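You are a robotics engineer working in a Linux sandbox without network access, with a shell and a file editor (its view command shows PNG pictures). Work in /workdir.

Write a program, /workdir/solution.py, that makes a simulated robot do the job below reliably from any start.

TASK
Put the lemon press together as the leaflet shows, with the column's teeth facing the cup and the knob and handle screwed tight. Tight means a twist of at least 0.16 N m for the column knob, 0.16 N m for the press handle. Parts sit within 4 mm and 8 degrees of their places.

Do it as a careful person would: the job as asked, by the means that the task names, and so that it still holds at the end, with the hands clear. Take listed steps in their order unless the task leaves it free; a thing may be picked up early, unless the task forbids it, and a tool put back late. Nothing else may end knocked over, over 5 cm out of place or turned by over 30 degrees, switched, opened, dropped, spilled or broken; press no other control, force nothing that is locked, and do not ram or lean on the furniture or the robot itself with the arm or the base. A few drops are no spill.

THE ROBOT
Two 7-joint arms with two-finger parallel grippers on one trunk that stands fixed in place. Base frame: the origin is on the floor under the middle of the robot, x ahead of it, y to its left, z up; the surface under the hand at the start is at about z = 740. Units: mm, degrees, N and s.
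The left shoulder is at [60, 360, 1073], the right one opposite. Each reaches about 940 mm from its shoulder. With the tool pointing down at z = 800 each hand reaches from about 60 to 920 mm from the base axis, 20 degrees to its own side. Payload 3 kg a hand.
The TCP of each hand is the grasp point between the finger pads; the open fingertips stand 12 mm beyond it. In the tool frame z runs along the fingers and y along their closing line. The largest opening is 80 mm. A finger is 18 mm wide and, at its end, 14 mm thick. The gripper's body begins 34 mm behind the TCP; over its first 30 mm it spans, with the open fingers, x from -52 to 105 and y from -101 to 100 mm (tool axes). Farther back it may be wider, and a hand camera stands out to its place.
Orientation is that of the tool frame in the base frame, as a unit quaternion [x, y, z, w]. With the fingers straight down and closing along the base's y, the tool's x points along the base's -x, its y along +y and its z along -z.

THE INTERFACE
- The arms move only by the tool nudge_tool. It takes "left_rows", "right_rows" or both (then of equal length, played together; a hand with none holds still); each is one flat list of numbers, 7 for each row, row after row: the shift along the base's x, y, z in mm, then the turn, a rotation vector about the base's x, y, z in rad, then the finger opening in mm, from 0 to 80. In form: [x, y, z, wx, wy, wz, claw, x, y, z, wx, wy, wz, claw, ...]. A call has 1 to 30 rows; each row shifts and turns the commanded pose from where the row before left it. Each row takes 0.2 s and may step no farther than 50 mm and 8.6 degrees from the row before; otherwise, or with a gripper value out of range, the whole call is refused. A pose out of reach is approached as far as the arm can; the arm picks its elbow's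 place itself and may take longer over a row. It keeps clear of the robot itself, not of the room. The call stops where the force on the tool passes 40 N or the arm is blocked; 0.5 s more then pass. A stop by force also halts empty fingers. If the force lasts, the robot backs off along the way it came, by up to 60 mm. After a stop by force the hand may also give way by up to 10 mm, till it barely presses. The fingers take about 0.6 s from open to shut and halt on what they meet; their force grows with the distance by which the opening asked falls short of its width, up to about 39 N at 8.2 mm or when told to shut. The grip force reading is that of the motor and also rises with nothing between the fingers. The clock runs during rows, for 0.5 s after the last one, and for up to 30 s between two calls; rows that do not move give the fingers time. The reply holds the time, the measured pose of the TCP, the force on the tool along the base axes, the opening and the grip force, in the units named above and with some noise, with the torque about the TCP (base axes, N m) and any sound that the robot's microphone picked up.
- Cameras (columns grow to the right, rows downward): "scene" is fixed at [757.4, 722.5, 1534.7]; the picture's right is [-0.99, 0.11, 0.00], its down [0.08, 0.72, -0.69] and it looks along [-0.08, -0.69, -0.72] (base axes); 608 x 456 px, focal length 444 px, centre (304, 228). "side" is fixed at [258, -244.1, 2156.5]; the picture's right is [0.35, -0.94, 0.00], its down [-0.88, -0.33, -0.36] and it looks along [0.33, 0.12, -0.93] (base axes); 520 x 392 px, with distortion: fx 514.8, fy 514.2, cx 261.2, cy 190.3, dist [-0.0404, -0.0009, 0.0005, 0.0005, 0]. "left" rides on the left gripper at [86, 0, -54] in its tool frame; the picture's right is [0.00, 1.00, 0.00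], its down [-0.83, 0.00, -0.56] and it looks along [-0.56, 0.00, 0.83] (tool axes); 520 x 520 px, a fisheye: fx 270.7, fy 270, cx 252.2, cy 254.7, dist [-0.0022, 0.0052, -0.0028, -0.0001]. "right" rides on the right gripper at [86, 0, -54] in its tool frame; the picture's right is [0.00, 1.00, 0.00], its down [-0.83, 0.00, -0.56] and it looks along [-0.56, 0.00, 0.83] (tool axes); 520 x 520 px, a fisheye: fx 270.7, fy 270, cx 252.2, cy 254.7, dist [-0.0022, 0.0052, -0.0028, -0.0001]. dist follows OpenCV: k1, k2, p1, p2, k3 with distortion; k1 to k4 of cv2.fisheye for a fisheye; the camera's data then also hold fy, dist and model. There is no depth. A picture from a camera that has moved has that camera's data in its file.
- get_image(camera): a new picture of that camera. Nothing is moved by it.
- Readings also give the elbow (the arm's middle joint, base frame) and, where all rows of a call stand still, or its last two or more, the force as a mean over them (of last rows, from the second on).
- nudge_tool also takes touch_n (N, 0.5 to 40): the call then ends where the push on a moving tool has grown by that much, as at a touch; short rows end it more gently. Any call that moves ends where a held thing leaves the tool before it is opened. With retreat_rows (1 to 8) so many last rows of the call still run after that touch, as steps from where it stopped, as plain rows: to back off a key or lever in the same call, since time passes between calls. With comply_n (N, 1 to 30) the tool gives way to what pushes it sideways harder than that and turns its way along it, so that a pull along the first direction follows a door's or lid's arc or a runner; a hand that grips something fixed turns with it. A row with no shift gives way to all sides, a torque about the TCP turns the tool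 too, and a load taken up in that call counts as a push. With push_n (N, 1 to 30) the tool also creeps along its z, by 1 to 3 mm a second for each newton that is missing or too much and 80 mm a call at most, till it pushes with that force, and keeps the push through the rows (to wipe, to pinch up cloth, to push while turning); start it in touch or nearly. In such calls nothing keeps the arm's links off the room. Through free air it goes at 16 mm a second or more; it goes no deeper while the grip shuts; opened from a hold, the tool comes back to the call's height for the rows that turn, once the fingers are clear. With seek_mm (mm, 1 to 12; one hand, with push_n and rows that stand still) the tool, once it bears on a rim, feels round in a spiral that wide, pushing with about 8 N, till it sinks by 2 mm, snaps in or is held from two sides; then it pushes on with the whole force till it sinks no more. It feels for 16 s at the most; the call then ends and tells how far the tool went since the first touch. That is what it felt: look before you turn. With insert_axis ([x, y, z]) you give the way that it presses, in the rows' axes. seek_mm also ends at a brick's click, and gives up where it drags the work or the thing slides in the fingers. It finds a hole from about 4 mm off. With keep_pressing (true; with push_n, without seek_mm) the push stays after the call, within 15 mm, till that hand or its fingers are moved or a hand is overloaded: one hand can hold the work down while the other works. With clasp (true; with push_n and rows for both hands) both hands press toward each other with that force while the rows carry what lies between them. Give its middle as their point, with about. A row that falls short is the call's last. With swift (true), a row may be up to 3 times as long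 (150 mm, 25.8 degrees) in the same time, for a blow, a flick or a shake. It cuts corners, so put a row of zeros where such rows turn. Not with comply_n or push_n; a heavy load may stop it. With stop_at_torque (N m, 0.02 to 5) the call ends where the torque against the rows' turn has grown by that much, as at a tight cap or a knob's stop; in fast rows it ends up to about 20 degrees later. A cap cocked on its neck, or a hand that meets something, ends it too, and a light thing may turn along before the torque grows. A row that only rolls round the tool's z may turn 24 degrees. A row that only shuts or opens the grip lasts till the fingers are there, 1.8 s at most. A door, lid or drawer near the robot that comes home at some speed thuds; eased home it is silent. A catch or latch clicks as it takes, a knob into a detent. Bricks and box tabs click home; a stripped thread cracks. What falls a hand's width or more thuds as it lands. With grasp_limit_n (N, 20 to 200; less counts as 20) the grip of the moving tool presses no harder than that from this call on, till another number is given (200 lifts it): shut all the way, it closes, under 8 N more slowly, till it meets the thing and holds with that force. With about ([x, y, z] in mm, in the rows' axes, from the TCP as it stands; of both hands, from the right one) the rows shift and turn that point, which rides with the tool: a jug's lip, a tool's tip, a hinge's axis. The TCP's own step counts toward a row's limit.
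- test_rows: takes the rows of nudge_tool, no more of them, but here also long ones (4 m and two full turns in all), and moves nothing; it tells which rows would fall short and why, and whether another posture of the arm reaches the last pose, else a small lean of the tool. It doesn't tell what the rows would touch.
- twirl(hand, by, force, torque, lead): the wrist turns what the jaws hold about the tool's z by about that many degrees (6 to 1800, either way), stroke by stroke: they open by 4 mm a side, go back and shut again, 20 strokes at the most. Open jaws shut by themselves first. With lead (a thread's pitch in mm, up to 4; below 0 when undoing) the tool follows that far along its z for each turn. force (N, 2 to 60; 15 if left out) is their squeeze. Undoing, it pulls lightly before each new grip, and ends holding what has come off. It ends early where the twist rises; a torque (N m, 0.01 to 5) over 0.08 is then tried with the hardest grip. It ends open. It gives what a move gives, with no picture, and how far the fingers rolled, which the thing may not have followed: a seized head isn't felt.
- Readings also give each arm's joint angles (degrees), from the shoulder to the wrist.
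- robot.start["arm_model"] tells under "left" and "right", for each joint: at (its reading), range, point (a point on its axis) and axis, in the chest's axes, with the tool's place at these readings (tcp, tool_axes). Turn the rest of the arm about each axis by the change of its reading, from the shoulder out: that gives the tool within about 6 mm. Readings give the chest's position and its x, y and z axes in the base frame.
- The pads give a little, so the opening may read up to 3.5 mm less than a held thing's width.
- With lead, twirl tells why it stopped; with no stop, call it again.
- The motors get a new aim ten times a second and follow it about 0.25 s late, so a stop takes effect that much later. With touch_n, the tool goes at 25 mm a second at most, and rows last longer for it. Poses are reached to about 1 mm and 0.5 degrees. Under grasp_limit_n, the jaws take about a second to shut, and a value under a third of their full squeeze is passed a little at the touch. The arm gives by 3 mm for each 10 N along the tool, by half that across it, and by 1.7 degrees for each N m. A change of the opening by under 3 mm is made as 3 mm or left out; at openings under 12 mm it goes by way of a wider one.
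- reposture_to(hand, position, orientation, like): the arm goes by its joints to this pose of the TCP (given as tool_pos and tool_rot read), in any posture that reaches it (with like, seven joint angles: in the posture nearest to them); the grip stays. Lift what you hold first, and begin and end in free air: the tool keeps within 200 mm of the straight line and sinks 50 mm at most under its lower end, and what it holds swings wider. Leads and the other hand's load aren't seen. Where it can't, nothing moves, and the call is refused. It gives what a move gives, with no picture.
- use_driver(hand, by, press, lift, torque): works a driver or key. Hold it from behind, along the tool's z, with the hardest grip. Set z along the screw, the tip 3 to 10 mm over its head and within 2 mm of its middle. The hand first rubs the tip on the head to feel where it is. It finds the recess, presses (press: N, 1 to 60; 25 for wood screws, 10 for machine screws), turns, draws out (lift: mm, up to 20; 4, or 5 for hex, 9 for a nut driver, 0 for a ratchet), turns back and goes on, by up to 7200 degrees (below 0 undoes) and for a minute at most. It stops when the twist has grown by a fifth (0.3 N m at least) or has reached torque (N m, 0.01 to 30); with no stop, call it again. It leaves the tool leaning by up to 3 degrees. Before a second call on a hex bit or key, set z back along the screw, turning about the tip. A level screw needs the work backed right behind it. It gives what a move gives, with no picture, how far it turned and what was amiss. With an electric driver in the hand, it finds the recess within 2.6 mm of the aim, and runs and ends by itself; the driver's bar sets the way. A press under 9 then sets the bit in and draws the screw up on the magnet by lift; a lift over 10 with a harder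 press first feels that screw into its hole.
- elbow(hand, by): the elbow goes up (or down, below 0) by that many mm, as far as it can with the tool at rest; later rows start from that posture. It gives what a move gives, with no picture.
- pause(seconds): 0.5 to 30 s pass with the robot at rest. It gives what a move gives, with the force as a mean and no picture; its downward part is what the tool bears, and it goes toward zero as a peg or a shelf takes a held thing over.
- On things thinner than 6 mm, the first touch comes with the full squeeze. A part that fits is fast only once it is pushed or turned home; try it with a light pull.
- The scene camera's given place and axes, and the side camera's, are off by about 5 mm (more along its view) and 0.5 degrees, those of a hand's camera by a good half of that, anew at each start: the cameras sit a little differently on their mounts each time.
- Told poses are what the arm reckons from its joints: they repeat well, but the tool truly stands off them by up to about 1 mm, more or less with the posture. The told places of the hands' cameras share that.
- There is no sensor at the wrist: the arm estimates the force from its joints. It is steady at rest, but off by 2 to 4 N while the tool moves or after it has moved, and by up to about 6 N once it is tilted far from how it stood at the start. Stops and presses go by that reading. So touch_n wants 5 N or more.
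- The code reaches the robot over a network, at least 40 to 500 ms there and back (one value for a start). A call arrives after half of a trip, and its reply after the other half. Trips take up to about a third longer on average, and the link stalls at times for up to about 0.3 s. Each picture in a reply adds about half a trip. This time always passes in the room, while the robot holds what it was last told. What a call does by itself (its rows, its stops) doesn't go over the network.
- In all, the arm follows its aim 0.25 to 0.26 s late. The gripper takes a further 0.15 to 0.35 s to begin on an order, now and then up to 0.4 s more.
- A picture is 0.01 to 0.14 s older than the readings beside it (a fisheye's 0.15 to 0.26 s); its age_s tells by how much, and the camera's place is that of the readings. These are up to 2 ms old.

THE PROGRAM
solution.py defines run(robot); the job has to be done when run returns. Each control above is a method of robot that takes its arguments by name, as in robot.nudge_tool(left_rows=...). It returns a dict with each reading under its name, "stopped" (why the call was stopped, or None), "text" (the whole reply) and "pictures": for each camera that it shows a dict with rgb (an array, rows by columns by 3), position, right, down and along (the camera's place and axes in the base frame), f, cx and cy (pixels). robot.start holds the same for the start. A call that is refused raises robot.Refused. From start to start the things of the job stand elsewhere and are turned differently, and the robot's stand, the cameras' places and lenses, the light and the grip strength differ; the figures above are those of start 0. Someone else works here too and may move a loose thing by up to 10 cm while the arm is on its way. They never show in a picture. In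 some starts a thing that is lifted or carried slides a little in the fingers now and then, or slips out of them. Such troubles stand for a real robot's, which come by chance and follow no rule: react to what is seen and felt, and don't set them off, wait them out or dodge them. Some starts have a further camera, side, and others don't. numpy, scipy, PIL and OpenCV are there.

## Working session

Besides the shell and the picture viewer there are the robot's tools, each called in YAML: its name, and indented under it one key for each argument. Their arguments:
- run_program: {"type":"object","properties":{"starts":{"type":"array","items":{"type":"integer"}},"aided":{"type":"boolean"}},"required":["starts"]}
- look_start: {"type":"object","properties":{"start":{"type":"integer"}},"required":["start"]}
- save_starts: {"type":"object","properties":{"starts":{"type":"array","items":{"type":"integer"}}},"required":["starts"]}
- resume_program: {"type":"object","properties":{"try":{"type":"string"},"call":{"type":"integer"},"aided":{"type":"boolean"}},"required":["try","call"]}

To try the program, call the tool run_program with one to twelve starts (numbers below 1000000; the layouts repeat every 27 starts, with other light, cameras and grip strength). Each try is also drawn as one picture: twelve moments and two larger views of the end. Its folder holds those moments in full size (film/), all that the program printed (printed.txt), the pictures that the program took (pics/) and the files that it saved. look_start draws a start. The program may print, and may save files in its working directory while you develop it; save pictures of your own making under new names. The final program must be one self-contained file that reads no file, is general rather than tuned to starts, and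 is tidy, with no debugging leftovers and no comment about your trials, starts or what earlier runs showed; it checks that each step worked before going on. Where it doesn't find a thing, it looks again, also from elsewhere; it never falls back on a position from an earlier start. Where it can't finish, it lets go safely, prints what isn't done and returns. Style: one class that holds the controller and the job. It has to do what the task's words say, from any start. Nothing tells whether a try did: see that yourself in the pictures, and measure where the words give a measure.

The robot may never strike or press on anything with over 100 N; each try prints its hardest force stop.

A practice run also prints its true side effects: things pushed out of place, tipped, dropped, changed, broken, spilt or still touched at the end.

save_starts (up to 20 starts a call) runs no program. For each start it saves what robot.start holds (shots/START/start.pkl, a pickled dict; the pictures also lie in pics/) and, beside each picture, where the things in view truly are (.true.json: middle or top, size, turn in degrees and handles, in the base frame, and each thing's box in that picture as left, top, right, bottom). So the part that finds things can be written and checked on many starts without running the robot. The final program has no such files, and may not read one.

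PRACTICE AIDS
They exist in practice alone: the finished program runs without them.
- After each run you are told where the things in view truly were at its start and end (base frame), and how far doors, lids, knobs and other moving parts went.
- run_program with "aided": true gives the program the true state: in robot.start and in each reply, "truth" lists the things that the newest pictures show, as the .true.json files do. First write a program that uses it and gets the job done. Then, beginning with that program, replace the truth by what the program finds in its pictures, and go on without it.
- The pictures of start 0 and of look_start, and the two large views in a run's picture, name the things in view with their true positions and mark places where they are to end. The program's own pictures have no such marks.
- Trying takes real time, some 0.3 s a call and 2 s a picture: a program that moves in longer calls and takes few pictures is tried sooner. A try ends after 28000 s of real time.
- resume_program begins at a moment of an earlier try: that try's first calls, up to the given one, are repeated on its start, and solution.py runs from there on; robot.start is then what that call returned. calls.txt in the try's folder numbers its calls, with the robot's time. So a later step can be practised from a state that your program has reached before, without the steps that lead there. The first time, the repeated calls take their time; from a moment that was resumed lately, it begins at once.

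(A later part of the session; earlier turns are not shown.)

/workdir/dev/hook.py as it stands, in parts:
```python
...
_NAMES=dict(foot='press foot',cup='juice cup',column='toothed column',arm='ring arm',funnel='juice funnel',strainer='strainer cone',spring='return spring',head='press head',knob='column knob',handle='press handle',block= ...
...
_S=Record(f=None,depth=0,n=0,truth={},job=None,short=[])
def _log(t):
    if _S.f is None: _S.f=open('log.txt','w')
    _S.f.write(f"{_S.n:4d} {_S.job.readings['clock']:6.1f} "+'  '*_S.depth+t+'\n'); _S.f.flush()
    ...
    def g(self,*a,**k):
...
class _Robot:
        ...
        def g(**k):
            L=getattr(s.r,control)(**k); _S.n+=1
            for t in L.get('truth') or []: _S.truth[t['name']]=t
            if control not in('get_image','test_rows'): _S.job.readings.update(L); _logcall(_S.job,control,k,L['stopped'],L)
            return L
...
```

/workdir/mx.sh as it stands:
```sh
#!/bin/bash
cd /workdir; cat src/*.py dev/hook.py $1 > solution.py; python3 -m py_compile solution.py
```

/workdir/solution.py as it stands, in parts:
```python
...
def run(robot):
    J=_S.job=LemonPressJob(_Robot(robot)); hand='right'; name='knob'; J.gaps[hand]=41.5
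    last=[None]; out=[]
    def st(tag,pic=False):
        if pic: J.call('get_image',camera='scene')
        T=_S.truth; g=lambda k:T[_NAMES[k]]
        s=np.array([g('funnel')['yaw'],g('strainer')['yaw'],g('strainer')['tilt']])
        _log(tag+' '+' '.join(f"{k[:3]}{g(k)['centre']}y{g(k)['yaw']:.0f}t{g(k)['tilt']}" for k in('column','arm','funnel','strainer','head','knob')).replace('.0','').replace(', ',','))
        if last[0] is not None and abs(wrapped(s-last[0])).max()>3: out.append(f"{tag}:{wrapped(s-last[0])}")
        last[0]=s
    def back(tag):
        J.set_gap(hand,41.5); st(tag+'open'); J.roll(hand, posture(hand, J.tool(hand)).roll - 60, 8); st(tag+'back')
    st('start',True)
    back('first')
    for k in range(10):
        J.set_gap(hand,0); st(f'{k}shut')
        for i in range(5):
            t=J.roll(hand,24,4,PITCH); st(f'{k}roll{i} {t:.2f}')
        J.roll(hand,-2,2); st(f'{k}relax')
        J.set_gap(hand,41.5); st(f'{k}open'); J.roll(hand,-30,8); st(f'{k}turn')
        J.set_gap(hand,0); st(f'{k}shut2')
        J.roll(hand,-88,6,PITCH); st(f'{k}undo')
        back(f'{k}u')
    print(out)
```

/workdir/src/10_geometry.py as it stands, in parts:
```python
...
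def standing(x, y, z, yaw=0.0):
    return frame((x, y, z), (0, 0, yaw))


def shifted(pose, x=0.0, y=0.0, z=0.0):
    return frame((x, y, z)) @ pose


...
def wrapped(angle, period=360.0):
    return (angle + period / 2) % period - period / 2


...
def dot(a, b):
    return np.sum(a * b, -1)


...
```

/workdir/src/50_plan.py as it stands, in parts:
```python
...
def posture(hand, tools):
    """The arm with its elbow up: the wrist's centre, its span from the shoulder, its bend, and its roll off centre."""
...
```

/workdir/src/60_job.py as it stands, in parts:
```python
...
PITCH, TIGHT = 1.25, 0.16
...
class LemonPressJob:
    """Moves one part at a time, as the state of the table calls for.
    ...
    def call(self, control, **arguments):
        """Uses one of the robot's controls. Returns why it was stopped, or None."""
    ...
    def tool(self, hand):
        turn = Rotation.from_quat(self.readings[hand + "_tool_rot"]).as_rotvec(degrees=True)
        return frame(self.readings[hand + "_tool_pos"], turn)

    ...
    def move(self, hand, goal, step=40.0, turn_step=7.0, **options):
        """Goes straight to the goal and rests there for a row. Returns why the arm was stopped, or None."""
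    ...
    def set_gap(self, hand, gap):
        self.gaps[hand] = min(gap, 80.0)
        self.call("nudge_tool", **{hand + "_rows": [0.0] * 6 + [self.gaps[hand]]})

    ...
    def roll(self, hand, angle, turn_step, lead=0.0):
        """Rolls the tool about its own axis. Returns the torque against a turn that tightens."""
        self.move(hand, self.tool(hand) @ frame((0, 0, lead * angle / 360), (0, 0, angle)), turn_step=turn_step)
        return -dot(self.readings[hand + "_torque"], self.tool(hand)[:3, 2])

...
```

```bash
cd /workdir; grep -B1 "relax\|open\|undo" runs/033_start31/log.txt | grep -v "^--" | sed 's/  */ /g; s/ E\[[^]]*\] Q\[[^]]*\]//; s/q7=.*//; s/ arm.*fun/ fun/; s/ hea.*kno/ kno/' | cut -c1-150 | head -90
```

```text
 2 936.3 . nudge r (698.6,23.4,963.0 y17.8 t0.6) g41.8/0 F[-2.5, -1.2, 0.7] T[0.27, -0.38, 0.07] 
 2 936.3 firstopen col[700,23,853]y-100t1 fun[628,24,836]y-100t2 str[629,36,867]y-61t2 kno[699,22,953]y-37t1
 10 956.6 . nudge r (697.4,23.3,962.8 y18.1 t0.7) g29.2/26 F[-1.9, -2.5, -2.2] T[0.51, -0.14, -0.1] 
 10 956.6 0relax col[700,23,853]y-100t0 fun[629,25,836]y-100t2 str[630,37,867]y-61t2 kno[700,23,952]y-116t0
 11 958.7 . nudge r (697.4,23.1,963.5 y17.9 t0.9) g41.2/0 F[-2.0, -1.8, 1.7] T[0.31, -0.22, 0.08] 
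 11 958.7 0open col[700,23,853]y-100t1 fun[629,23,836]y-100t2 str[630,34,873]y-62t13 kno[699,23,952]y-115t1
 14 966.0 . nudge r (699.8,23.5,964.1 y136.3 t1.4) g29.2/26 F[6.0, -3.2, 2.5] T[0.33, -0.17, -0.21] 
 14 966.0 0undo col[700,24,853]y-100t1 fun[629,23,836]y-100t2 str[630,35,873]y-62t13 kno[699,24,953]y-36t1
 15 967.6 . nudge r (699.9,23.5,964.1 y136.4 t1.4) g41.2/0 F[-1.0, -2.5, 2.0] T[0.22, -0.14, -0.22] 
 15 967.6 0uopen col[700,24,853]y-100t1 fun[629,23,836]y-100t2 str[630,35,873]y-62t13 kno[699,24,953]y-36t1
 23 984.5 . nudge r (697.4,23.6,962.5 y17.6 t0.9) g29.2/26 F[-0.4, -1.6, -2.4] T[0.23, -0.19, -0.12] 
 23 984.5 1relax col[700,23,853]y-99t0 fun[629,23,836]y-100t2 str[630,34,874]y-61t13 kno[699,23,952]y-115t0
 24 986.7 . nudge r (697.5,23.2,963.4 y17.7 t0.9) g41.2/0 F[-0.5, -2.4, 0.5] T[0.4, -0.19, -0.01] 
 24 986.7 1open col[700,23,853]y-100t1 fun[629,24,836]y-101t2 str[630,35,873]y-42t25 kno[699,23,952]y-115t1
 27 993.9 . nudge r (699.2,23.2,963.2 y135.7 t1.0) g28.6/26 F[6.5, -1.7, 0.0] T[0.45, -0.41, -0.13] 
 27 993.9 1undo col[700,24,853]y-100t1 fun[629,24,836]y-100t2 str[630,35,873]y-42t25 kno[699,24,953]y-30t1
 28 995.6 . nudge r (699.3,23.3,963.2 y135.8 t1.0) g41.6/0 F[-1.1, -1.8, 0.4] T[0.35, -0.18, -0.06] 
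 28 995.6 1uopen col[700,24,853]y-100t1 fun[629,24,836]y-100t2 str[630,35,873]y-42t25 kno[699,24,953]y-30t1
 36 1012.8 . nudge r (697.2,23.6,962.5 y17.7 t0.9) g29.2/25 F[-1.9, -1.1, -0.4] T[0.36, -0.09, -0.03] 
 36 1012.8 2relax col[700,23,853]y-99t1 fun[629,23,836]y-100t2 str[630,34,873]y-42t25 kno[699,23,952]y-115t1
 37 1014.9 . nudge r (697.5,23.5,963.2 y18.1 t0.8) g41.2/0 F[-0.9, -1.5, 0.2] T[0.28, -0.24, 0.04] 
 37 1014.9 2open col[700,23,853]y-100t1 fun[629,24,836]y-100t2 str[630,35,873]y-42t25 kno[699,24,952]y-115t1
 40 1022.2 . nudge r (700.0,23.3,963.8 y136.0 t0.7) g29.2/26 F[6.4, -1.1, 2.1] T[0.26, -0.33, 0.11] 
 40 1022.2 2undo col[700,24,853]y-100t1 fun[629,24,836]y-100t2 str[630,35,873]y-42t25 kno[699,24,953]y-37t1
 41 1024.2 . nudge r (700.1,23.4,963.8 y136.2 t0.9) g41.2/0 F[-1.6, -1.6, 0.8] T[0.34, -0.29, -0.01] 
 41 1024.2 2uopen col[700,24,853]y-100t1 fun[629,24,836]y-100t2 str[630,35,873]y-42t25 kno[699,24,953]y-37t1
 49 1040.2 . nudge r (697.3,23.8,963.5 y17.8 t0.9) g29.2/26 F[-2.1, -1.7, 1.7] T[0.24, -0.29, -0.06] 
 49 1040.2 3relax col[700,24,853]y-100t0 fun[629,24,836]y-100t2 str[631,35,873]y-42t25 kno[700,24,952]y-115t0
 50 1041.7 . nudge r (697.6,23.0,963.4 y17.8 t0.8) g41.2/0 F[-2.8, -0.4, 1.3] T[0.08, -0.22, -0.11] 
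 50 1041.7 3open col[700,24,853]y-100t1 fun[629,24,836]y-100t2 str[630,35,873]y-42t25 kno[699,24,952]y-115t1
 53 1048.8 . nudge r (699.6,23.2,963.8 y136.0 t1.1) g29.2/26 F[5.5, -1.7, 1.5] T[0.34, -0.51, 0.0] 
 53 1048.8 3undo col[700,24,853]y-100t1 fun[629,24,836]y-101t2 str[630,35,873]y-42t25 kno[699,24,953]y-37t1
 54 1050.6 . nudge r (699.7,23.2,963.8 y136.1 t1.0) g41.2/0 F[-1.7, -1.9, 0.5] T[0.25, -0.49, 0.05] 
 54 1050.6 3uopen col[700,24,853]y-100t1 fun[629,24,836]y-100t2 str[630,35,873]y-42t25 kno[699,24,953]y-36t1
 62 1066.9 . nudge r (697.1,23.8,963.4 y17.7 t0.8) g29.2/26 F[-2.5, -2.6, 0.5] T[0.36, -0.27, 0.11] 
 62 1066.9 4relax col[700,24,853]y-100t0 fun[629,24,836]y-101t2 str[631,35,873]y-43t25 kno[700,24,952]y-116t0
 63 1068.3 . nudge r (697.6,22.8,963.5 y17.7 t0.8) g41.2/0 F[-2.4, -2.5, 0.8] T[0.56, -0.17, -0.18] 
 63 1068.3 4open col[700,24,853]y-100t1 fun[629,24,836]y-100t2 str[630,35,873]y-43t25 kno[699,24,952]y-115t1
 66 1075.6 . nudge r (699.3,23.2,963.0 y136.1 t1.1) g28.4/26 F[5.6, -0.1, 0.8] T[0.4, -0.17, -0.02] 
 66 1075.6 4undo col[700,24,853]y-100t1 fun[629,24,836]y-100t2 str[630,35,873]y-43t25 kno[699,24,953]y-30t1
 67 1077.5 . nudge r (699.4,23.3,963.0 y136.2 t0.9) g41.4/0 F[-1.7, -1.5, 0.9] T[0.25, -0.2, 0.18] 
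 67 1077.5 4uopen col[700,24,853]y-100t1 fun[630,24,836]y-100t2 str[628,35,873]y-75t30 kno[699,24,953]y-31t1
 75 1094.6 . nudge r (697.7,23.5,962.6 y17.4 t0.5) g29.2/26 F[-2.4, -1.2, -1.3] T[0.37, -0.21, -0.03] 
 75 1094.6 5relax col[700,23,853]y-100t0 fun[630,24,836]y-100t2 str[629,35,874]y-75t30 kno[700,23,952]y-116t0
 76 1096.8 . nudge r (697.5,23.3,963.4 y17.4 t0.9) g41.2/0 F[-1.5, -1.2, 2.3] T[0.31, -0.21, 0.19] 
 76 1096.8 5open col[700,24,853]y-100t1 fun[630,24,836]y-100t2 str[628,35,873]y-75t30 kno[699,24,952]y-115t1
 79 1104.0 . nudge r (699.7,23.1,963.2 y135.8 t0.9) g28.8/26 F[6.6, -0.9, 1.3] T[0.62, -0.34, -0.11] 
 79 1104.0 5undo col[700,24,853]y-100t1 fun[630,24,836]y-100t2 str[628,35,873]y-75t29 kno[699,24,953]y-33t1
 80 1105.8 . nudge r (699.8,23.0,963.1 y136.0 t0.9) g41.8/0 F[-0.8, -1.2, 0.7] T[0.34, -0.27, -0.07] 
 80 1105.8 5uopen col[700,23,853]y-100t1 fun[629,22,837]y-101t1 str[629,31,874]y-65t40 kno[699,23,953]y-33t1
 88 1123.6 . nudge r (697.8,23.9,962.6 y17.6 t1.0) g29.2/26 F[-3.2, -1.8, -2.2] T[0.23, -0.32, 0.06] 
 88 1123.6 6relax col[700,23,853]y-100t0 fun[629,23,836]y-102t2 str[629,32,874]y-66t40 kno[699,23,952]y-115t0
 89 1125.8 . nudge r (697.6,23.8,963.6 y17.6 t1.0) g41.2/0 F[-1.1, -1.4, 1.6] T[0.33, -0.25, 0.06] 
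 89 1125.8 6open col[700,23,853]y-100t1 fun[624,26,836]y-126t2 str[648,51,879]y30t2 kno[699,23,952]y-115t1
 92 1133.1 . nudge r (699.2,23.5,963.1 y136.0 t0.7) g28.8/26 F[5.0, -0.7, 1.0] T[0.56, -0.45, -0.21] 
 92 1133.1 6undo col[700,23,853]y-100t1 fun[624,26,836]y-127t2 str[648,51,878]y30t2 kno[699,24,953]y-30t1
 93 1135.4 . nudge r (699.3,23.5,963.2 y136.1 t0.7) g41.6/0 F[-1.5, -2.0, 0.9] T[0.43, -0.21, -0.04] 
 93 1135.4 6uopen col[700,23,853]y-100t1 fun[624,26,836]y-127t2 str[648,51,878]y30t2 kno[699,23,953]y-30t1
 101 1152.7 . nudge r (697.5,23.2,962.6 y17.7 t0.7) g29.2/26 F[-2.2, -0.4, -1.6] T[0.33, -0.14, -0.02] 
 101 1152.7 7relax col[700,23,853]y-100t0 fun[624,26,836]y-127t2 str[649,51,879]y30t2 kno[700,23,952]y-115t0
 102 1154.7 . nudge r (697.5,22.9,963.1 y17.7 t0.8) g41.2/0 F[-0.7, -1.4, 1.0] T[0.16, -0.08, -0.02] 
 102 1154.7 7open col[700,24,853]y-100t1 fun[625,26,836]y-126t2 str[631,36,873]y22t25 kno[699,24,952]y-115t1
 105 1162.0 . nudge r (699.9,23.1,963.0 y136.0 t0.5) g28.8/26 F[6.4, -1.0, 2.2] T[0.33, -0.34, -0.09] 
 105 1162.0 7undo col[700,24,853]y-100t1 fun[625,26,836]y-126t2 str[631,36,873]y22t25 kno[699,24,953]y-31t1
 106 1163.8 . nudge r (700.0,23.0,963.0 y136.1 t0.4) g41.8/0 F[-0.7, -1.6, 1.4] T[0.14, -0.27, 0.05] 
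 106 1163.8 7uopen col[700,23,853]y-100t1 fun[625,26,836]y-126t2 str[631,36,873]y22t25 kno[699,24,953]y-31t1
 114 1180.9 . nudge r (697.2,23.5,962.7 y17.7 t0.5) g29.2/26 F[-1.4, -1.9, -0.3] T[0.47, -0.19, -0.03] 
 114 1180.9 8relax col[700,24,853]y-100t0 fun[625,26,836]y-126t2 str[631,36,873]y22t24 kno[700,24,952]y-115t0
 115 1182.1 . nudge r (697.4,23.3,963.0 y17.7 t0.5) g41.2/0 F[-0.3, -1.7, 0.8] T[0.25, -0.02, 0.02] 
 115 1182.1 8open col[700,24,853]y-100t1 fun[625,26,836]y-126t2 str[631,36,873]y21t25 kno[699,24,952]y-115t1
 118 1189.3 . nudge r (700.1,22.8,963.1 y135.7 t0.3) g28.8/26 F[5.2, -1.3, 2.3] T[0.47, -0.45, -0.05] 
 118 1189.3 8undo col[700,23,853]y-100t1 fun[624,26,836]y-126t2 str[630,36,873]y22t25 kno[699,24,953]y-31t1
 119 1191.0 . nudge r (700.2,22.8,963.2 y135.8 t0.1) g41.6/0 F[-2.3, -1.8, 1.8] T[0.25, -0.25, -0.11] 
 119 1191.0 8uopen col[700,23,853]y-100t1 fun[624,26,836]y-126t2 str[631,36,873]y21t25 kno[699,23,953]y-31t1
 127 1207.0 . nudge r (696.9,23.3,962.7 y17.6 t0.6) g29.2/26 F[-2.5, -2.4, 0.4] T[0.27, -0.43, 0.06] 
 127 1207.0 9relax col[700,23,853]y-100t0 fun[625,26,836]y-126t2 str[631,36,873]y21t24 kno[700,23,952]y-115t0
 128 1208.3 . nudge r (697.0,23.3,962.7 y17.6 t0.6) g41.2/0 F[-1.5, -1.1, 1.2] T[0.25, -0.17, -0.02] 
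 128 1208.3 9open col[700,23,853]y-100t1 fun[624,26,836]y-126t2 str[630,35,873]y21t25 kno[699,23,952]y-115t1
 131 1215.5 . nudge r (699.4,22.1,963.3 y135.8 t0.7) g28.8/26 F[5.3, -0.8, 1.1] T[0.35, -0.12, 0.14] 
 131 1215.5 9undo col[700,23,853]y-100t1 fun[624,26,836]y-126t2 str[630,35,873]y21t25 kno[698,23,953]y-34t1
 132 1217.4 . nudge r (699.5,22.0,963.3 y135.8 t0.7) g41.8/0 F[-1.6, -1.8, 0.9] T[0.42, -0.06, 0.04] 
 132 1217.4 9uopen col[700,24,853]y-100t1 fun[624,26,836]y-126t2 str[630,36,873]y22t25 kno[699,24,953]y-33t1
```

```bash
cd /workdir; cat > dev/x1.py <<'EOF'

def run(robot):
    J=_S.job=LemonPressJob(_Robot(robot)); hand='right'; name='knob'; J.gaps[hand]=41.5
    last=[None]; out=[]; d=standing(0,0,0,-100)[:3,1]*-1; pre=[]
    def st(tag,pic=False):
        if pic: J.call('get_image',camera='scene')
        T=_S.truth; g=lambda k:T[_NAMES[k]]
        s=np.array([g('funnel')['yaw'],g('strainer')['yaw'],g('strainer')['tilt']])
        _log(tag+' '+' '.join(f"{k[:3]}{g(k)['centre']}y{g(k)['yaw']:.0f}t{g(k)['tilt']}" for k in('column','arm','funnel','strainer','head','knob')).replace('.0','').replace(', ',','))
        if last[0] is not None and abs(wrapped(s-last[0])).max()>3: out.append(f"{tag}:{wrapped(s-last[0])}")
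        last[0]=s
    def F(): return np.array(J.readings[hand+'_wrist_force'])
    def release(tag):
        p0=J.tool(hand)
        J.move(hand,shifted(p0,*(5*d)),0.4,touch_n=5); st(tag+'shove'); go=dot((J.tool(hand)-p0)[:3,3],d)
        f=F(); J.set_gap(hand,41.5); st(tag+'open'); pre.append(f"{go:.1f}/{dot(F()-f,d):.0f}")
        J.move(hand,shifted(J.tool(hand),*(home-J.tool(hand)[:3,3])*[1,1,0]))
    def back(tag):
        J.roll(hand, posture(hand, J.tool(hand)).roll - 60, 8); st(tag+'back')
    st('start',True); J.set_gap(hand,41.5); home=J.tool(hand)[:3,3]
    back('first')
    for k in range(14):
        J.set_gap(hand,0); st(f'{k}shut')
        for i in range(5):
            t=J.roll(hand,24,4,PITCH); st(f'{k}roll{i} {t:.2f}')
        J.roll(hand,-2,2); st(f'{k}relax')
        release(f'{k}'); J.roll(hand,-30,8); st(f'{k}turn')
        J.set_gap(hand,0); st(f'{k}shut2')
        J.roll(hand,-88,6,PITCH); st(f'{k}undo')
        release(f'{k}u'); back(f'{k}u')
    print(out,' '.join(pre))
EOF
./mx.sh dev/x1.py
```

```text
(no output)
```

resume_program:
  try: "031_start31"
  call: 476
  aided: true

```text
start 31: the program ran to its end; ended at 1429 s after 241 calls; force stops 0; side effects: none; picture: runs/034_start31/film.png
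truly, at the start (base frame, mm): press foot middle [690.0, 76.0, 776.0], turned -27.0 degrees; juice cup middle [701.0, 474.0, 766.0], turned 77.0 degrees; toothed column middle [772.0, 346.0, 847.0], turned -12.0 degrees; ring arm middle [626.0, 312.0, 753.0], turned 92.0 degrees; juice funnel middle [678.0, -299.0, 764.0], turned 152.0 degrees; strainer cone middle [883.0, 117.0, 758.0], turned -36.0 degrees; return spring middle [866.0, 346.0, 758.0], turned 80.0 degrees; press head middle [745.0, -109.0, 763.0], turned 109.0 degrees; column knob middle [610.0, -147.0, 750.0], turned -120.0 degrees; press handle middle [756.0, 273.0, 833.0], turned -102.0 degrees; drying block middle [765.0, 312.0, 764.0], turned -102.0 degrees; press leaflet middle [948.0, -263.0, 873.0], turned -89.0 degrees
truly, at the end (base frame, mm): press foot middle [656.0, 31.0, 776.0], turned -100.0 degrees; juice cup middle [633.0, 35.0, 778.0], turned 37.0 degrees; toothed column middle [700.0, 23.0, 853.0], turned -100.0 degrees; ring arm middle [652.0, 31.0, 848.0], turned -100.0 degrees; juice funnel middle [625.0, 25.0, 836.0], turned -122.0 degrees; strainer cone middle [628.0, 34.0, 873.0], turned -30.0 degrees; return spring middle [699.0, 23.0, 880.0], turned 26.0 degrees; press head middle [655.0, 20.0, 920.0], turned -100.0 degrees; column knob middle [699.0, 22.0, 953.0], turned -34.0 degrees; press handle middle [756.0, 273.0, 833.0], turned -102.0 degrees; drying block middle [765.0, 312.0, 764.0], turned -102.0 degrees; press leaflet middle [948.0, -263.0, 873.0], turned -89.0 degrees
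['9open:[11. 16.  0.]', '9uopen:[-12. -10.   0.]', '9uback:[-17.  13.   0.]', '10uopen:[ -2. -21.  15.]', '10uback:[-1. 33.  6.]'] 1.4/1 -0.0/2 1.5/1 -0.0/1 0.8/1 -0.1/2 1.5/-0 0.4/-1 1.4/-0 -0.1/-0 1.2/0 -0.1/0 1.7/0 0.1/4 2.3/1 0.0/1 2.5/0 -0.2/-0 2.1/-0 -0.2/3 1.9/1 -0.2/2 1.3/1 -0.1/1 0.7/-0 0.0/0 1.3/1 -0.1/4
```

```bash
cd /workdir; awk '$1>=150 && $1<=190' runs/034_start31/log.txt | sed 's/  */ /g; s/ E\[[^]]*\] Q\[[^]]*\]//; s/q7=.*//; s/\. nudge r//' | cut -c1-190 | grep -v "roll[0-2]" | head -80
```

```text
 150 1244.6  (698.2,23.2,963.6 y48.2 t2.9) g41.2/0 F[-1.0, -0.9, 1.1] T[0.33, -0.2, 0.02] 
 150 1244.6 8turn col[700,23,853]y-100t1 arm[651,31,848]y-100t2 fun[628,23,836]y-101t2 str[628,33,867]y-61t2 hea[655,20,920]y-100t2 kno[699,23,952]y-115t1
 151 1246.2  (698.2,23.4,963.2 y48.2 t3.0) g28.8/26 F[-1.8, -1.8, 0.3] T[0.37, -0.24, 0.0] 
 151 1246.2 8shut2 col[700,23,853]y-100t1 arm[652,31,848]y-100t2 fun[628,23,836]y-101t2 str[628,33,867]y-61t2 hea[655,20,920]y-100t2 kno[699,23,952]y-115t1
 152 1250.3  (698.6,23.8,963.5 y136.6 t2.7) g29.0/26 F[1.5, 0.2, 0.7] T[0.37, -0.41, -0.03] 
 152 1250.3 8undo col[700,23,853]y-100t1 arm[651,31,848]y-100t2 fun[628,23,836]y-101t2 str[628,34,867]y-61t2 hea[655,21,920]y-100t2 kno[699,23,953]y-33t1
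 153 1252.8  (698.8,23.6,963.7 y136.6 t2.6) g29.0/26 F[-0.5, -0.4, 1.4] T[0.31, -0.23, 0.1] 
 153 1252.8 8ushove col[700,23,853]y-100t1 arm[652,31,848]y-100t2 fun[628,23,836]y-101t2 str[628,33,867]y-61t2 hea[655,21,920]y-100t2 kno[699,23,953]y-33t1
 154 1253.9  (697.8,23.6,963.5 y136.1 t3.2) g42.0/0 F[-0.4, -2.4, 0.7] T[0.5, -0.16, -0.06] 
 154 1253.9 8uopen col[700,23,853]y-100t1 arm[652,31,848]y-100t2 fun[628,23,836]y-101t2 str[629,34,867]y-61t2 hea[656,21,920]y-100t2 kno[699,23,953]y-33t1
 155 1255.2  (699.1,22.9,963.6 y136.1 t3.4) g42.0/0 F[-1.7, -1.3, 1.0] T[0.15, -0.18, -0.09] 
 156 1256.3  (699.1,22.9,963.7 y136.6 t3.4) g42.0/0 F[0.0, -1.7, 0.0] T[0.34, 0.12, -0.07] 
 156 1256.3 8uback col[700,23,853]y-100t1 arm[652,31,848]y-100t2 fun[628,23,836]y-101t2 str[629,34,867]y-61t2 hea[656,21,920]y-100t2 kno[699,23,953]y-33t1
 157 1258.2  (699.3,23.1,963.8 y136.7 t3.4) g29.0/26 F[0.3, -1.6, 0.6] T[0.42, 0.18, -0.07] 
 157 1258.2 9shut col[700,23,853]y-100t1 arm[652,31,848]y-100t2 fun[628,23,836]y-101t2 str[628,34,867]y-61t2 hea[655,21,920]y-100t2 kno[699,23,953]y-33t1
 158 1260.7  (698.9,23.0,963.8 y112.7 t3.2) g29.0/26 F[-1.0, -0.7, 1.3] T[0.46, -0.05, -0.11] 
 159 1263.1  (698.6,23.0,963.6 y88.4 t3.5) g29.0/26 F[-3.2, -1.7, 2.6] T[0.44, -0.07, 0.04] 
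 160 1265.6  (698.9,23.3,963.1 y64.8 t3.4) g28.8/26 F[-1.1, -1.6, 1.9] T[0.39, -0.17, 0.12] 
 161 1268.1  (699.3,24.2,962.3 y41.0 t3.4) g28.6/25 F[2.0, 1.9, 0.6] T[0.5, -0.16, 0.22] 
 161 1268.1 9roll3 0.22 col[700,23,853]y-101t0 arm[652,32,848]y-101t2 fun[628,25,836]y-102t2 str[629,35,867]y-62t2 hea[656,22,920]y-101t2 kno[700,23,952]y-117t0
 162 1270.4  (698.5,24.3,962.0 y16.9 t3.8) g29.2/26 F[-3.4, 0.2, 1.6] T[0.59, -0.13, 0.29] 
 162 1270.4 9roll4 0.29 col[701,24,853]y-101t0 arm[652,33,848]y-101t2 fun[629,25,836]y-102t2 str[630,36,867]y-62t2 hea[657,23,920]y-101t2 kno[700,24,952]y-117t0
 163 1271.8  (698.9,23.2,962.0 y18.4 t3.4) g29.2/26 F[-3.4, -1.6, 2.0] T[0.51, -0.17, -0.23] 
 163 1271.8 9relax col[701,23,853]y-100t0 arm[652,31,848]y-100t1 fun[629,23,837]y-101t1 str[630,34,868]y-61t1 hea[657,21,920]y-100t1 kno[701,23,952]y-116t0
 164 1275.0  (696.9,23.9,962.0 y18.4 t3.5) g29.2/26 F[-1.5, -1.9, 0.2] T[0.51, -0.3, 0.01] 
 164 1275.0 9shove col[700,23,853]y-100t1 arm[652,31,848]y-100t2 fun[628,23,836]y-101t2 str[628,34,867]y-61t2 hea[655,21,920]y-100t2 kno[699,23,952]y-115t1
 165 1276.3  (697.0,23.8,963.4 y18.3 t3.5) g41.2/0 F[-1.3, -2.5, 1.1] T[0.37, -0.31, -0.05] 
 165 1276.3 9open col[700,23,853]y-100t1 arm[651,31,848]y-99t2 fun[631,23,836]y-90t2 str[629,34,867]y-45t2 hea[656,21,920]y-100t2 kno[699,23,952]y-115t1
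 166 1277.5  (698.1,22.9,962.9 y18.3 t3.6) g41.2/0 F[-1.9, -2.1, 1.9] T[0.53, -0.32, 0.05] 
 167 1279.3  (697.8,23.0,963.2 y48.8 t3.6) g41.2/0 F[-0.8, -1.6, 1.5] T[0.34, 0.02, 0.04] 
 167 1279.3 9turn col[700,23,853]y-100t1 arm[651,31,848]y-99t2 fun[631,23,836]y-90t2 str[629,34,867]y-45t2 hea[656,21,920]y-100t2 kno[699,23,952]y-115t1
 168 1280.7  (697.7,23.1,963.2 y48.8 t3.7) g28.8/26 F[-1.4, -1.5, 1.5] T[0.38, -0.04, -0.07] 
 168 1280.7 9shut2 col[700,23,853]y-100t1 arm[652,31,848]y-99t2 fun[631,23,836]y-90t2 str[629,34,867]y-45t2 hea[656,21,920]y-100t2 kno[699,23,952]y-115t1
 169 1284.9  (699.4,23.6,963.7 y136.8 t3.3) g29.2/26 F[4.9, -1.8, 2.2] T[0.44, -0.22, -0.06] 
 169 1284.9 9undo col[700,23,853]y-100t1 arm[651,31,848]y-100t2 fun[631,24,836]y-90t2 str[629,35,867]y-46t2 hea[655,22,920]y-100t2 kno[699,24,953]y-34t1
 170 1286.8  (699.6,23.8,963.7 y136.7 t3.4) g29.2/26 F[0.6, -2.6, 2.0] T[0.56, -0.29, -0.02] 
 170 1286.8 9ushove col[700,24,853]y-100t1 arm[652,31,848]y-100t2 fun[631,24,836]y-90t2 str[629,35,867]y-46t2 hea[656,22,920]y-100t2 kno[699,24,953]y-34t1
 171 1288.0  (698.7,23.2,963.3 y136.7 t4.1) g41.2/0 F[-2.0, -2.8, 2.0] T[0.47, -0.26, 0.03] 
 171 1288.0 9uopen col[700,23,853]y-100t0 arm[652,31,848]y-100t2 fun[628,24,837]y-102t2 str[629,36,870]y-56t2 hea[656,21,920]y-100t2 kno[700,23,952]y-34t0
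 172 1289.2  (698.7,23.2,963.3 y136.7 t4.1) g41.2/0 F[-2.0, -2.8, 1.8] T[0.47, -0.26, 0.03] 
 173 1290.4  (698.7,23.2,963.3 y136.2 t4.1) g41.2/0 F[-1.8, -2.9, 1.1] T[0.42, -0.3, -0.12] 
 173 1290.4 9uback col[700,24,853]y-100t1 arm[652,32,848]y-100t2 fun[625,26,836]y-119t2 str[628,37,867]y-43t2 hea[656,22,920]y-100t2 kno[699,24,953]y-34t1
 174 1291.8  (698.8,23.3,963.3 y136.2 t4.1) g29.2/26 F[-1.2, -2.0, 0.5] T[0.39, -0.2, -0.11] 
 174 1291.8 10shut col[700,23,853]y-100t1 arm[652,32,848]y-100t2 fun[625,26,836]y-120t2 str[628,36,867]y-43t2 hea[655,21,920]y-100t2 kno[699,23,953]y-32t1
 175 1294.3  (698.6,23.3,963.4 y112.4 t3.9) g29.0/26 F[-2.9, -2.3, 2.6] T[0.55, -0.35, -0.12] 
 176 1296.7  (698.9,23.9,963.1 y88.1 t4.1) g28.8/26 F[-2.0, -1.5, 1.0] T[0.55, -0.04, 0.09] 
 177 1299.0  (698.8,23.6,962.7 y64.4 t3.8) g28.8/26 F[-1.1, 0.5, 1.2] T[0.4, -0.08, 0.03] 
 178 1301.4  (699.1,24.1,962.2 y40.7 t3.9) g28.6/26 F[1.5, 1.4, 0.6] T[0.58, 0.0, 0.25] 
 178 1301.4 10roll3 0.26 col[700,23,853]y-100t0 arm[652,32,848]y-100t2 fun[625,27,836]y-120t2 str[629,37,867]y-44t2 hea[656,21,920]y-100t2 kno[699,23,952]y-116t0
 179 1303.8  (698.5,24.4,961.9 y16.6 t3.8) g29.2/26 F[-1.4, 1.4, 1.9] T[0.49, -0.24, 0.33] 
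 179 1303.8 10roll4 0.32 col[700,24,853]y-101t0 arm[653,33,848]y-101t2 fun[625,28,836]y-121t2 str[629,39,867]y-45t2 hea[657,23,920]y-101t2 kno[700,24,952]y-117t0
 180 1305.3  (698.5,24.0,961.9 y18.2 t3.9) g29.2/26 F[-2.8, -0.6, 1.3] T[0.84, -0.03, -0.13] 
 180 1305.3 10relax col[700,23,853]y-100t0 arm[652,32,848]y-100t2 fun[625,26,836]y-119t2 str[629,36,867]y-43t2 hea[657,21,920]y-100t2 kno[700,23,952]y-115t0
 181 1308.4  (696.6,24.0,962.2 y18.0 t3.9) g29.2/26 F[-1.9, -2.5, 1.6] T[0.35, -0.24, 0.06] 
 181 1308.4 10shove col[700,23,853]y-100t1 arm[652,32,848]y-100t2 fun[625,26,836]y-120t2 str[628,36,867]y-43t2 hea[656,21,920]y-100t2 kno[699,23,952]y-115t1
 182 1309.8  (696.8,24.1,963.2 y18.0 t3.9) g41.2/0 F[-2.5, -1.6, 1.7] T[0.28, -0.33, -0.1] 
 182 1309.8 10open col[700,23,853]y-100t1 arm[652,32,848]y-100t2 fun[625,26,836]y-120t2 str[628,36,867]y-43t2 hea[656,21,920]y-100t2 kno[699,23,952]y-115t1
 183 1311.0  (698.0,23.6,963.0 y18.0 t3.9) g41.2/0 F[-2.4, -2.4, 0.4] T[0.34, -0.37, -0.25] 
 184 1312.8  (698.1,23.5,963.7 y48.2 t4.4) g41.2/0 F[-2.3, -2.9, 1.4] T[0.47, -0.44, -0.17] 
 184 1312.8 10turn col[700,23,853]y-100t1 arm[652,32,848]y-100t2 fun[625,26,836]y-120t2 str[628,36,867]y-43t2 hea[656,21,920]y-100t2 kno[699,23,952]y-115t1
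 185 1314.2  (697.9,23.8,963.9 y48.2 t4.2) g28.8/26 F[-3.8, -3.3, 0.9] T[0.64, -0.47, 0.02] 
 185 1314.2 10shut2 col[700,23,853]y-100t1 arm[652,32,848]y-100t2 fun[625,26,836]y-120t2 str[628,36,867]y-43t2 hea[656,21,920]y-100t2 kno[699,23,952]y-115t1
 186 1318.4  (699.8,23.4,964.0 y136.1 t3.8) g29.2/26 F[4.0, -0.5, 2.3] T[0.49, -0.39, 0.08] 
 186 1318.4 10undo col[700,23,853]y-100t1 arm[652,32,848]y-100t2 fun[625,26,836]y-120t2 str[628,36,867]y-43t2 hea[655,21,920]y-100t2 kno[699,24,953]y-37t1
 187 1320.1  (700.0,23.4,964.0 y136.2 t3.8) g29.2/27 F[-0.2, -1.4, 1.5] T[0.3, -0.38, -0.04] 
 187 1320.1 10ushove col[700,23,853]y-100t1 arm[652,32,848]y-100t2 fun[625,26,836]y-120t2 str[628,36,867]y-43t2 hea[656,21,920]y-100t2 kno[699,24,953]y-37t1
 188 1321.5  (699.0,23.0,963.0 y136.2 t4.1) g41.2/0 F[-1.9, -2.4, 0.4] T[0.38, -0.16, 0.12] 
 188 1321.5 10uopen col[700,24,853]y-100t1 arm[652,32,848]y-99t2 fun[626,26,837]y-122t4 str[632,34,879]y-64t17 hea[656,21,920]y-100t2 kno[699,24,953]y-37t1
 189 1322.8  (699.0,23.0,963.0 y136.2 t4.1) g41.2/0 F[-1.9, -2.4, 0.4] T[0.39, -0.16, 0.13] 
 190 1324.0  (699.0,23.0,963.0 y136.2 t4.1) g41.2/0 F[-1.9, -2.5, 0.4] T[0.39, -0.16, 0.13] 
 190 1324.0 10uback col[700,24,853]y-100t1 arm[652,32,848]y-100t2 fun[625,25,836]y-123t2 str[628,35,873]y-31t23 hea[655,21,920]y-100t2 kno[699,24,953]y-37t1
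```

```bash
cd /workdir; python3 - <<'EOF'
s=open('dev/x1.py').read()
a=s.index('    def release(tag):'); b=s.index('    def back(tag):')
s=s[:a]+'''    def release(tag):
        for g in (24,27,30,33,41.5):
            J.set_gap(hand,g); J.call('pause',seconds=0.5); st(f'{tag}open{g}')
'''+s[b:]
s=s.replace('range(14)','range(10)').replace('''        for i in range(5):
            t=J.roll(hand,24,4,PITCH); st(f'{k}roll{i} {t:.2f}')''','''        t=J.roll(hand,120,4,PITCH); st(f'{k}roll {t:.2f}')''')
open('dev/x1.py','w').write(s)
EOF
./mx.sh dev/x1.py
```

```text
(no output)
```

resume_program:
  try: "031_start31"
  call: 476
  aided: true

```text
start 31: the program ran to its end; ended at 1409 s after 283 calls; force stops 0; side effects: none; picture: runs/035_start31/film.png
truly, at the start (base frame, mm): press foot middle [690.0, 76.0, 776.0], turned -27.0 degrees; juice cup middle [701.0, 474.0, 766.0], turned 77.0 degrees; toothed column middle [772.0, 346.0, 847.0], turned -12.0 degrees; ring arm middle [626.0, 312.0, 753.0], turned 92.0 degrees; juice funnel middle [678.0, -299.0, 764.0], turned 152.0 degrees; strainer cone middle [883.0, 117.0, 758.0], turned -36.0 degrees; return spring middle [866.0, 346.0, 758.0], turned 80.0 degrees; press head middle [745.0, -109.0, 763.0], turned 109.0 degrees; column knob middle [610.0, -147.0, 750.0], turned -120.0 degrees; press handle middle [756.0, 273.0, 833.0], turned -102.0 degrees; drying block middle [765.0, 312.0, 764.0], turned -102.0 degrees; press leaflet middle [948.0, -263.0, 873.0], turned -89.0 degrees
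truly, at the end (base frame, mm): press foot middle [656.0, 31.0, 776.0], turned -100.0 degrees; juice cup middle [632.0, 36.0, 778.0], turned 37.0 degrees; toothed column middle [700.0, 24.0, 853.0], turned -100.0 degrees; ring arm middle [651.0, 32.0, 848.0], turned -100.0 degrees; juice funnel middle [628.0, 25.0, 836.0], turned -100.0 degrees; strainer cone middle [629.0, 37.0, 867.0], turned -61.0 degrees; return spring middle [699.0, 23.0, 880.0], turned 25.0 degrees; press head middle [655.0, 21.0, 920.0], turned -100.0 degrees; column knob middle [699.0, 24.0, 952.0], turned -37.0 degrees; press handle middle [756.0, 273.0, 833.0], turned -102.0 degrees; drying block middle [765.0, 312.0, 764.0], turned -102.0 degrees; press leaflet middle [948.0, -263.0, 873.0], turned -89.0 degrees
[]
```

```bash
cd /workdir; awk '$1>=3 && $1<=50' runs/035_start31/log.txt | grep nudge | sed 's/  */ /g; s/ E\[[^]]*\] Q\[[^]]*\]//; s/q7=.*//; s/\. nudge r//' | cut -c1-110 | head -34
```

```text
 3 940.3  (697.3,23.6,963.6 y136.1 t1.1) g41.8/0 F[-0.3, -1.5, 0.8] T[0.28, -0.09, -0.11] 
 4 942.2  (697.4,23.8,963.6 y136.2 t1.1) g29.2/26 F[-0.1, -1.7, 0.3] T[0.27, -0.12, -0.08] 
 5 949.8  (697.2,23.3,962.6 y20.7 t1.0) g29.2/26 F[-1.7, -0.5, -0.3] T[0.32, -0.15, 0.18] 
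 6 951.2  (697.6,23.7,962.7 y16.1 t1.3) g29.2/26 F[-1.9, -2.5, -3.0] T[0.28, -0.1, 0.34] 
 7 952.6  (697.5,24.1,962.7 y17.6 t1.4) g29.2/26 F[-2.6, -2.0, -3.1] T[0.24, -0.23, -0.07] 
 8 953.6  (697.5,24.1,962.7 y17.5 t1.3) g29.2/26 F[-2.6, -1.9, -3.0] T[0.28, -0.21, -0.08] 
 10 955.9  (697.5,24.1,962.7 y17.5 t1.4) g29.2/26 F[-2.5, -1.8, -3.0] T[0.3, -0.18, -0.1] 
 12 959.6  (697.5,23.3,963.9 y17.4 t1.1) g30.0/0 F[-1.7, -1.0, 2.1] T[0.24, -0.33, -0.03] 
 14 962.5  (697.5,23.3,963.9 y17.4 t1.1) g33.2/0 F[-1.7, -1.2, 2.1] T[0.23, -0.33, -0.03] 
 16 965.0  (697.5,23.3,963.9 y17.4 t1.1) g41.2/0 F[-1.7, -1.2, 2.1] T[0.24, -0.32, -0.04] 
 18 968.1  (698.0,23.3,963.8 y47.6 t1.3) g41.2/0 F[-1.7, -0.2, 1.5] T[-0.01, -0.16, -0.22] 
 19 969.3  (697.9,23.3,963.8 y47.6 t1.3) g28.8/26 F[-1.7, -0.2, 1.6] T[-0.01, -0.16, -0.23] 
 20 973.3  (699.5,23.4,964.4 y135.6 t1.4) g29.2/26 F[2.3, -4.4, 1.2] T[0.25, -0.33, -0.03] 
 21 974.7  (699.7,23.4,964.4 y135.6 t1.5) g29.2/26 F[-0.9, -3.4, 0.9] T[0.27, -0.34, 0.01] 
 23 977.0  (699.7,23.4,964.4 y135.6 t1.5) g29.2/26 F[-1.1, -3.2, 0.8] T[0.27, -0.34, 0.01] 
 25 980.2  (699.6,23.4,964.4 y135.6 t1.5) g30.2/0 F[-2.0, -2.9, 0.9] T[0.23, -0.33, -0.01] 
 27 983.0  (699.6,23.4,964.4 y135.6 t1.5) g33.2/0 F[-2.0, -3.1, 1.0] T[0.25, -0.33, -0.01] 
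 29 985.6  (699.6,23.4,964.4 y135.6 t1.5) g41.2/0 F[-1.9, -3.0, 0.8] T[0.24, -0.32, -0.01] 
 31 988.1  (697.6,23.6,964.4 y136.0 t1.5) g41.2/0 F[-0.8, -1.2, 0.2] T[0.12, -0.08, -0.02] 
 32 989.5  (697.9,23.7,964.5 y136.0 t1.5) g29.2/27 F[1.1, -1.1, 0.8] T[0.32, -0.16, 0.03] 
 33 996.4  (697.9,23.6,964.0 y20.4 t1.2) g29.2/26 F[-1.2, -3.5, 0.7] T[0.4, -0.16, 0.1] 
 34 997.8  (697.8,23.8,964.0 y16.0 t1.6) g29.2/26 F[-1.4, -1.8, 0.8] T[0.42, -0.04, 0.2] 
 35 999.2  (697.6,23.9,964.0 y17.1 t1.5) g29.2/26 F[-2.2, -2.3, 1.9] T[0.42, -0.09, -0.03] 
 36 1000.2  (697.6,23.9,964.0 y17.2 t1.6) g29.2/26 F[-2.3, -2.1, 1.9] T[0.45, -0.06, -0.01] 
 38 1002.5  (697.6,23.9,964.0 y17.2 t1.6) g29.2/26 F[-2.3, -2.0, 2.0] T[0.44, -0.05, 0.0] 
 40 1005.4  (697.7,23.8,964.2 y17.2 t1.6) g30.4/0 F[-1.6, -2.1, 1.6] T[0.37, -0.16, -0.02] 
 42 1008.2  (697.7,23.8,964.3 y17.2 t1.6) g33.2/0 F[-1.6, -2.4, 1.7] T[0.37, -0.16, -0.02] 
 44 1010.9  (697.7,23.8,964.3 y17.2 t1.6) g41.2/0 F[-1.6, -2.4, 1.7] T[0.36, -0.18, -0.02] 
 46 1014.0  (698.0,23.5,963.6 y47.5 t1.6) g41.2/0 F[-0.6, -1.0, 0.4] T[0.28, -0.19, -0.13] 
 47 1015.4  (697.9,23.8,963.7 y47.5 t1.6) g28.8/26 F[-0.5, -0.7, 0.4] T[0.29, -0.17, -0.13] 
 48 1019.6  (699.4,23.5,964.1 y135.4 t2.0) g29.2/26 F[3.1, -1.2, 1.4] T[-0.01, -0.22, -0.06] 
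 49 1021.0  (699.5,23.4,964.1 y135.4 t1.9) g29.2/26 F[-0.8, -0.7, 1.5] T[0.0, -0.22, -0.01] 
```

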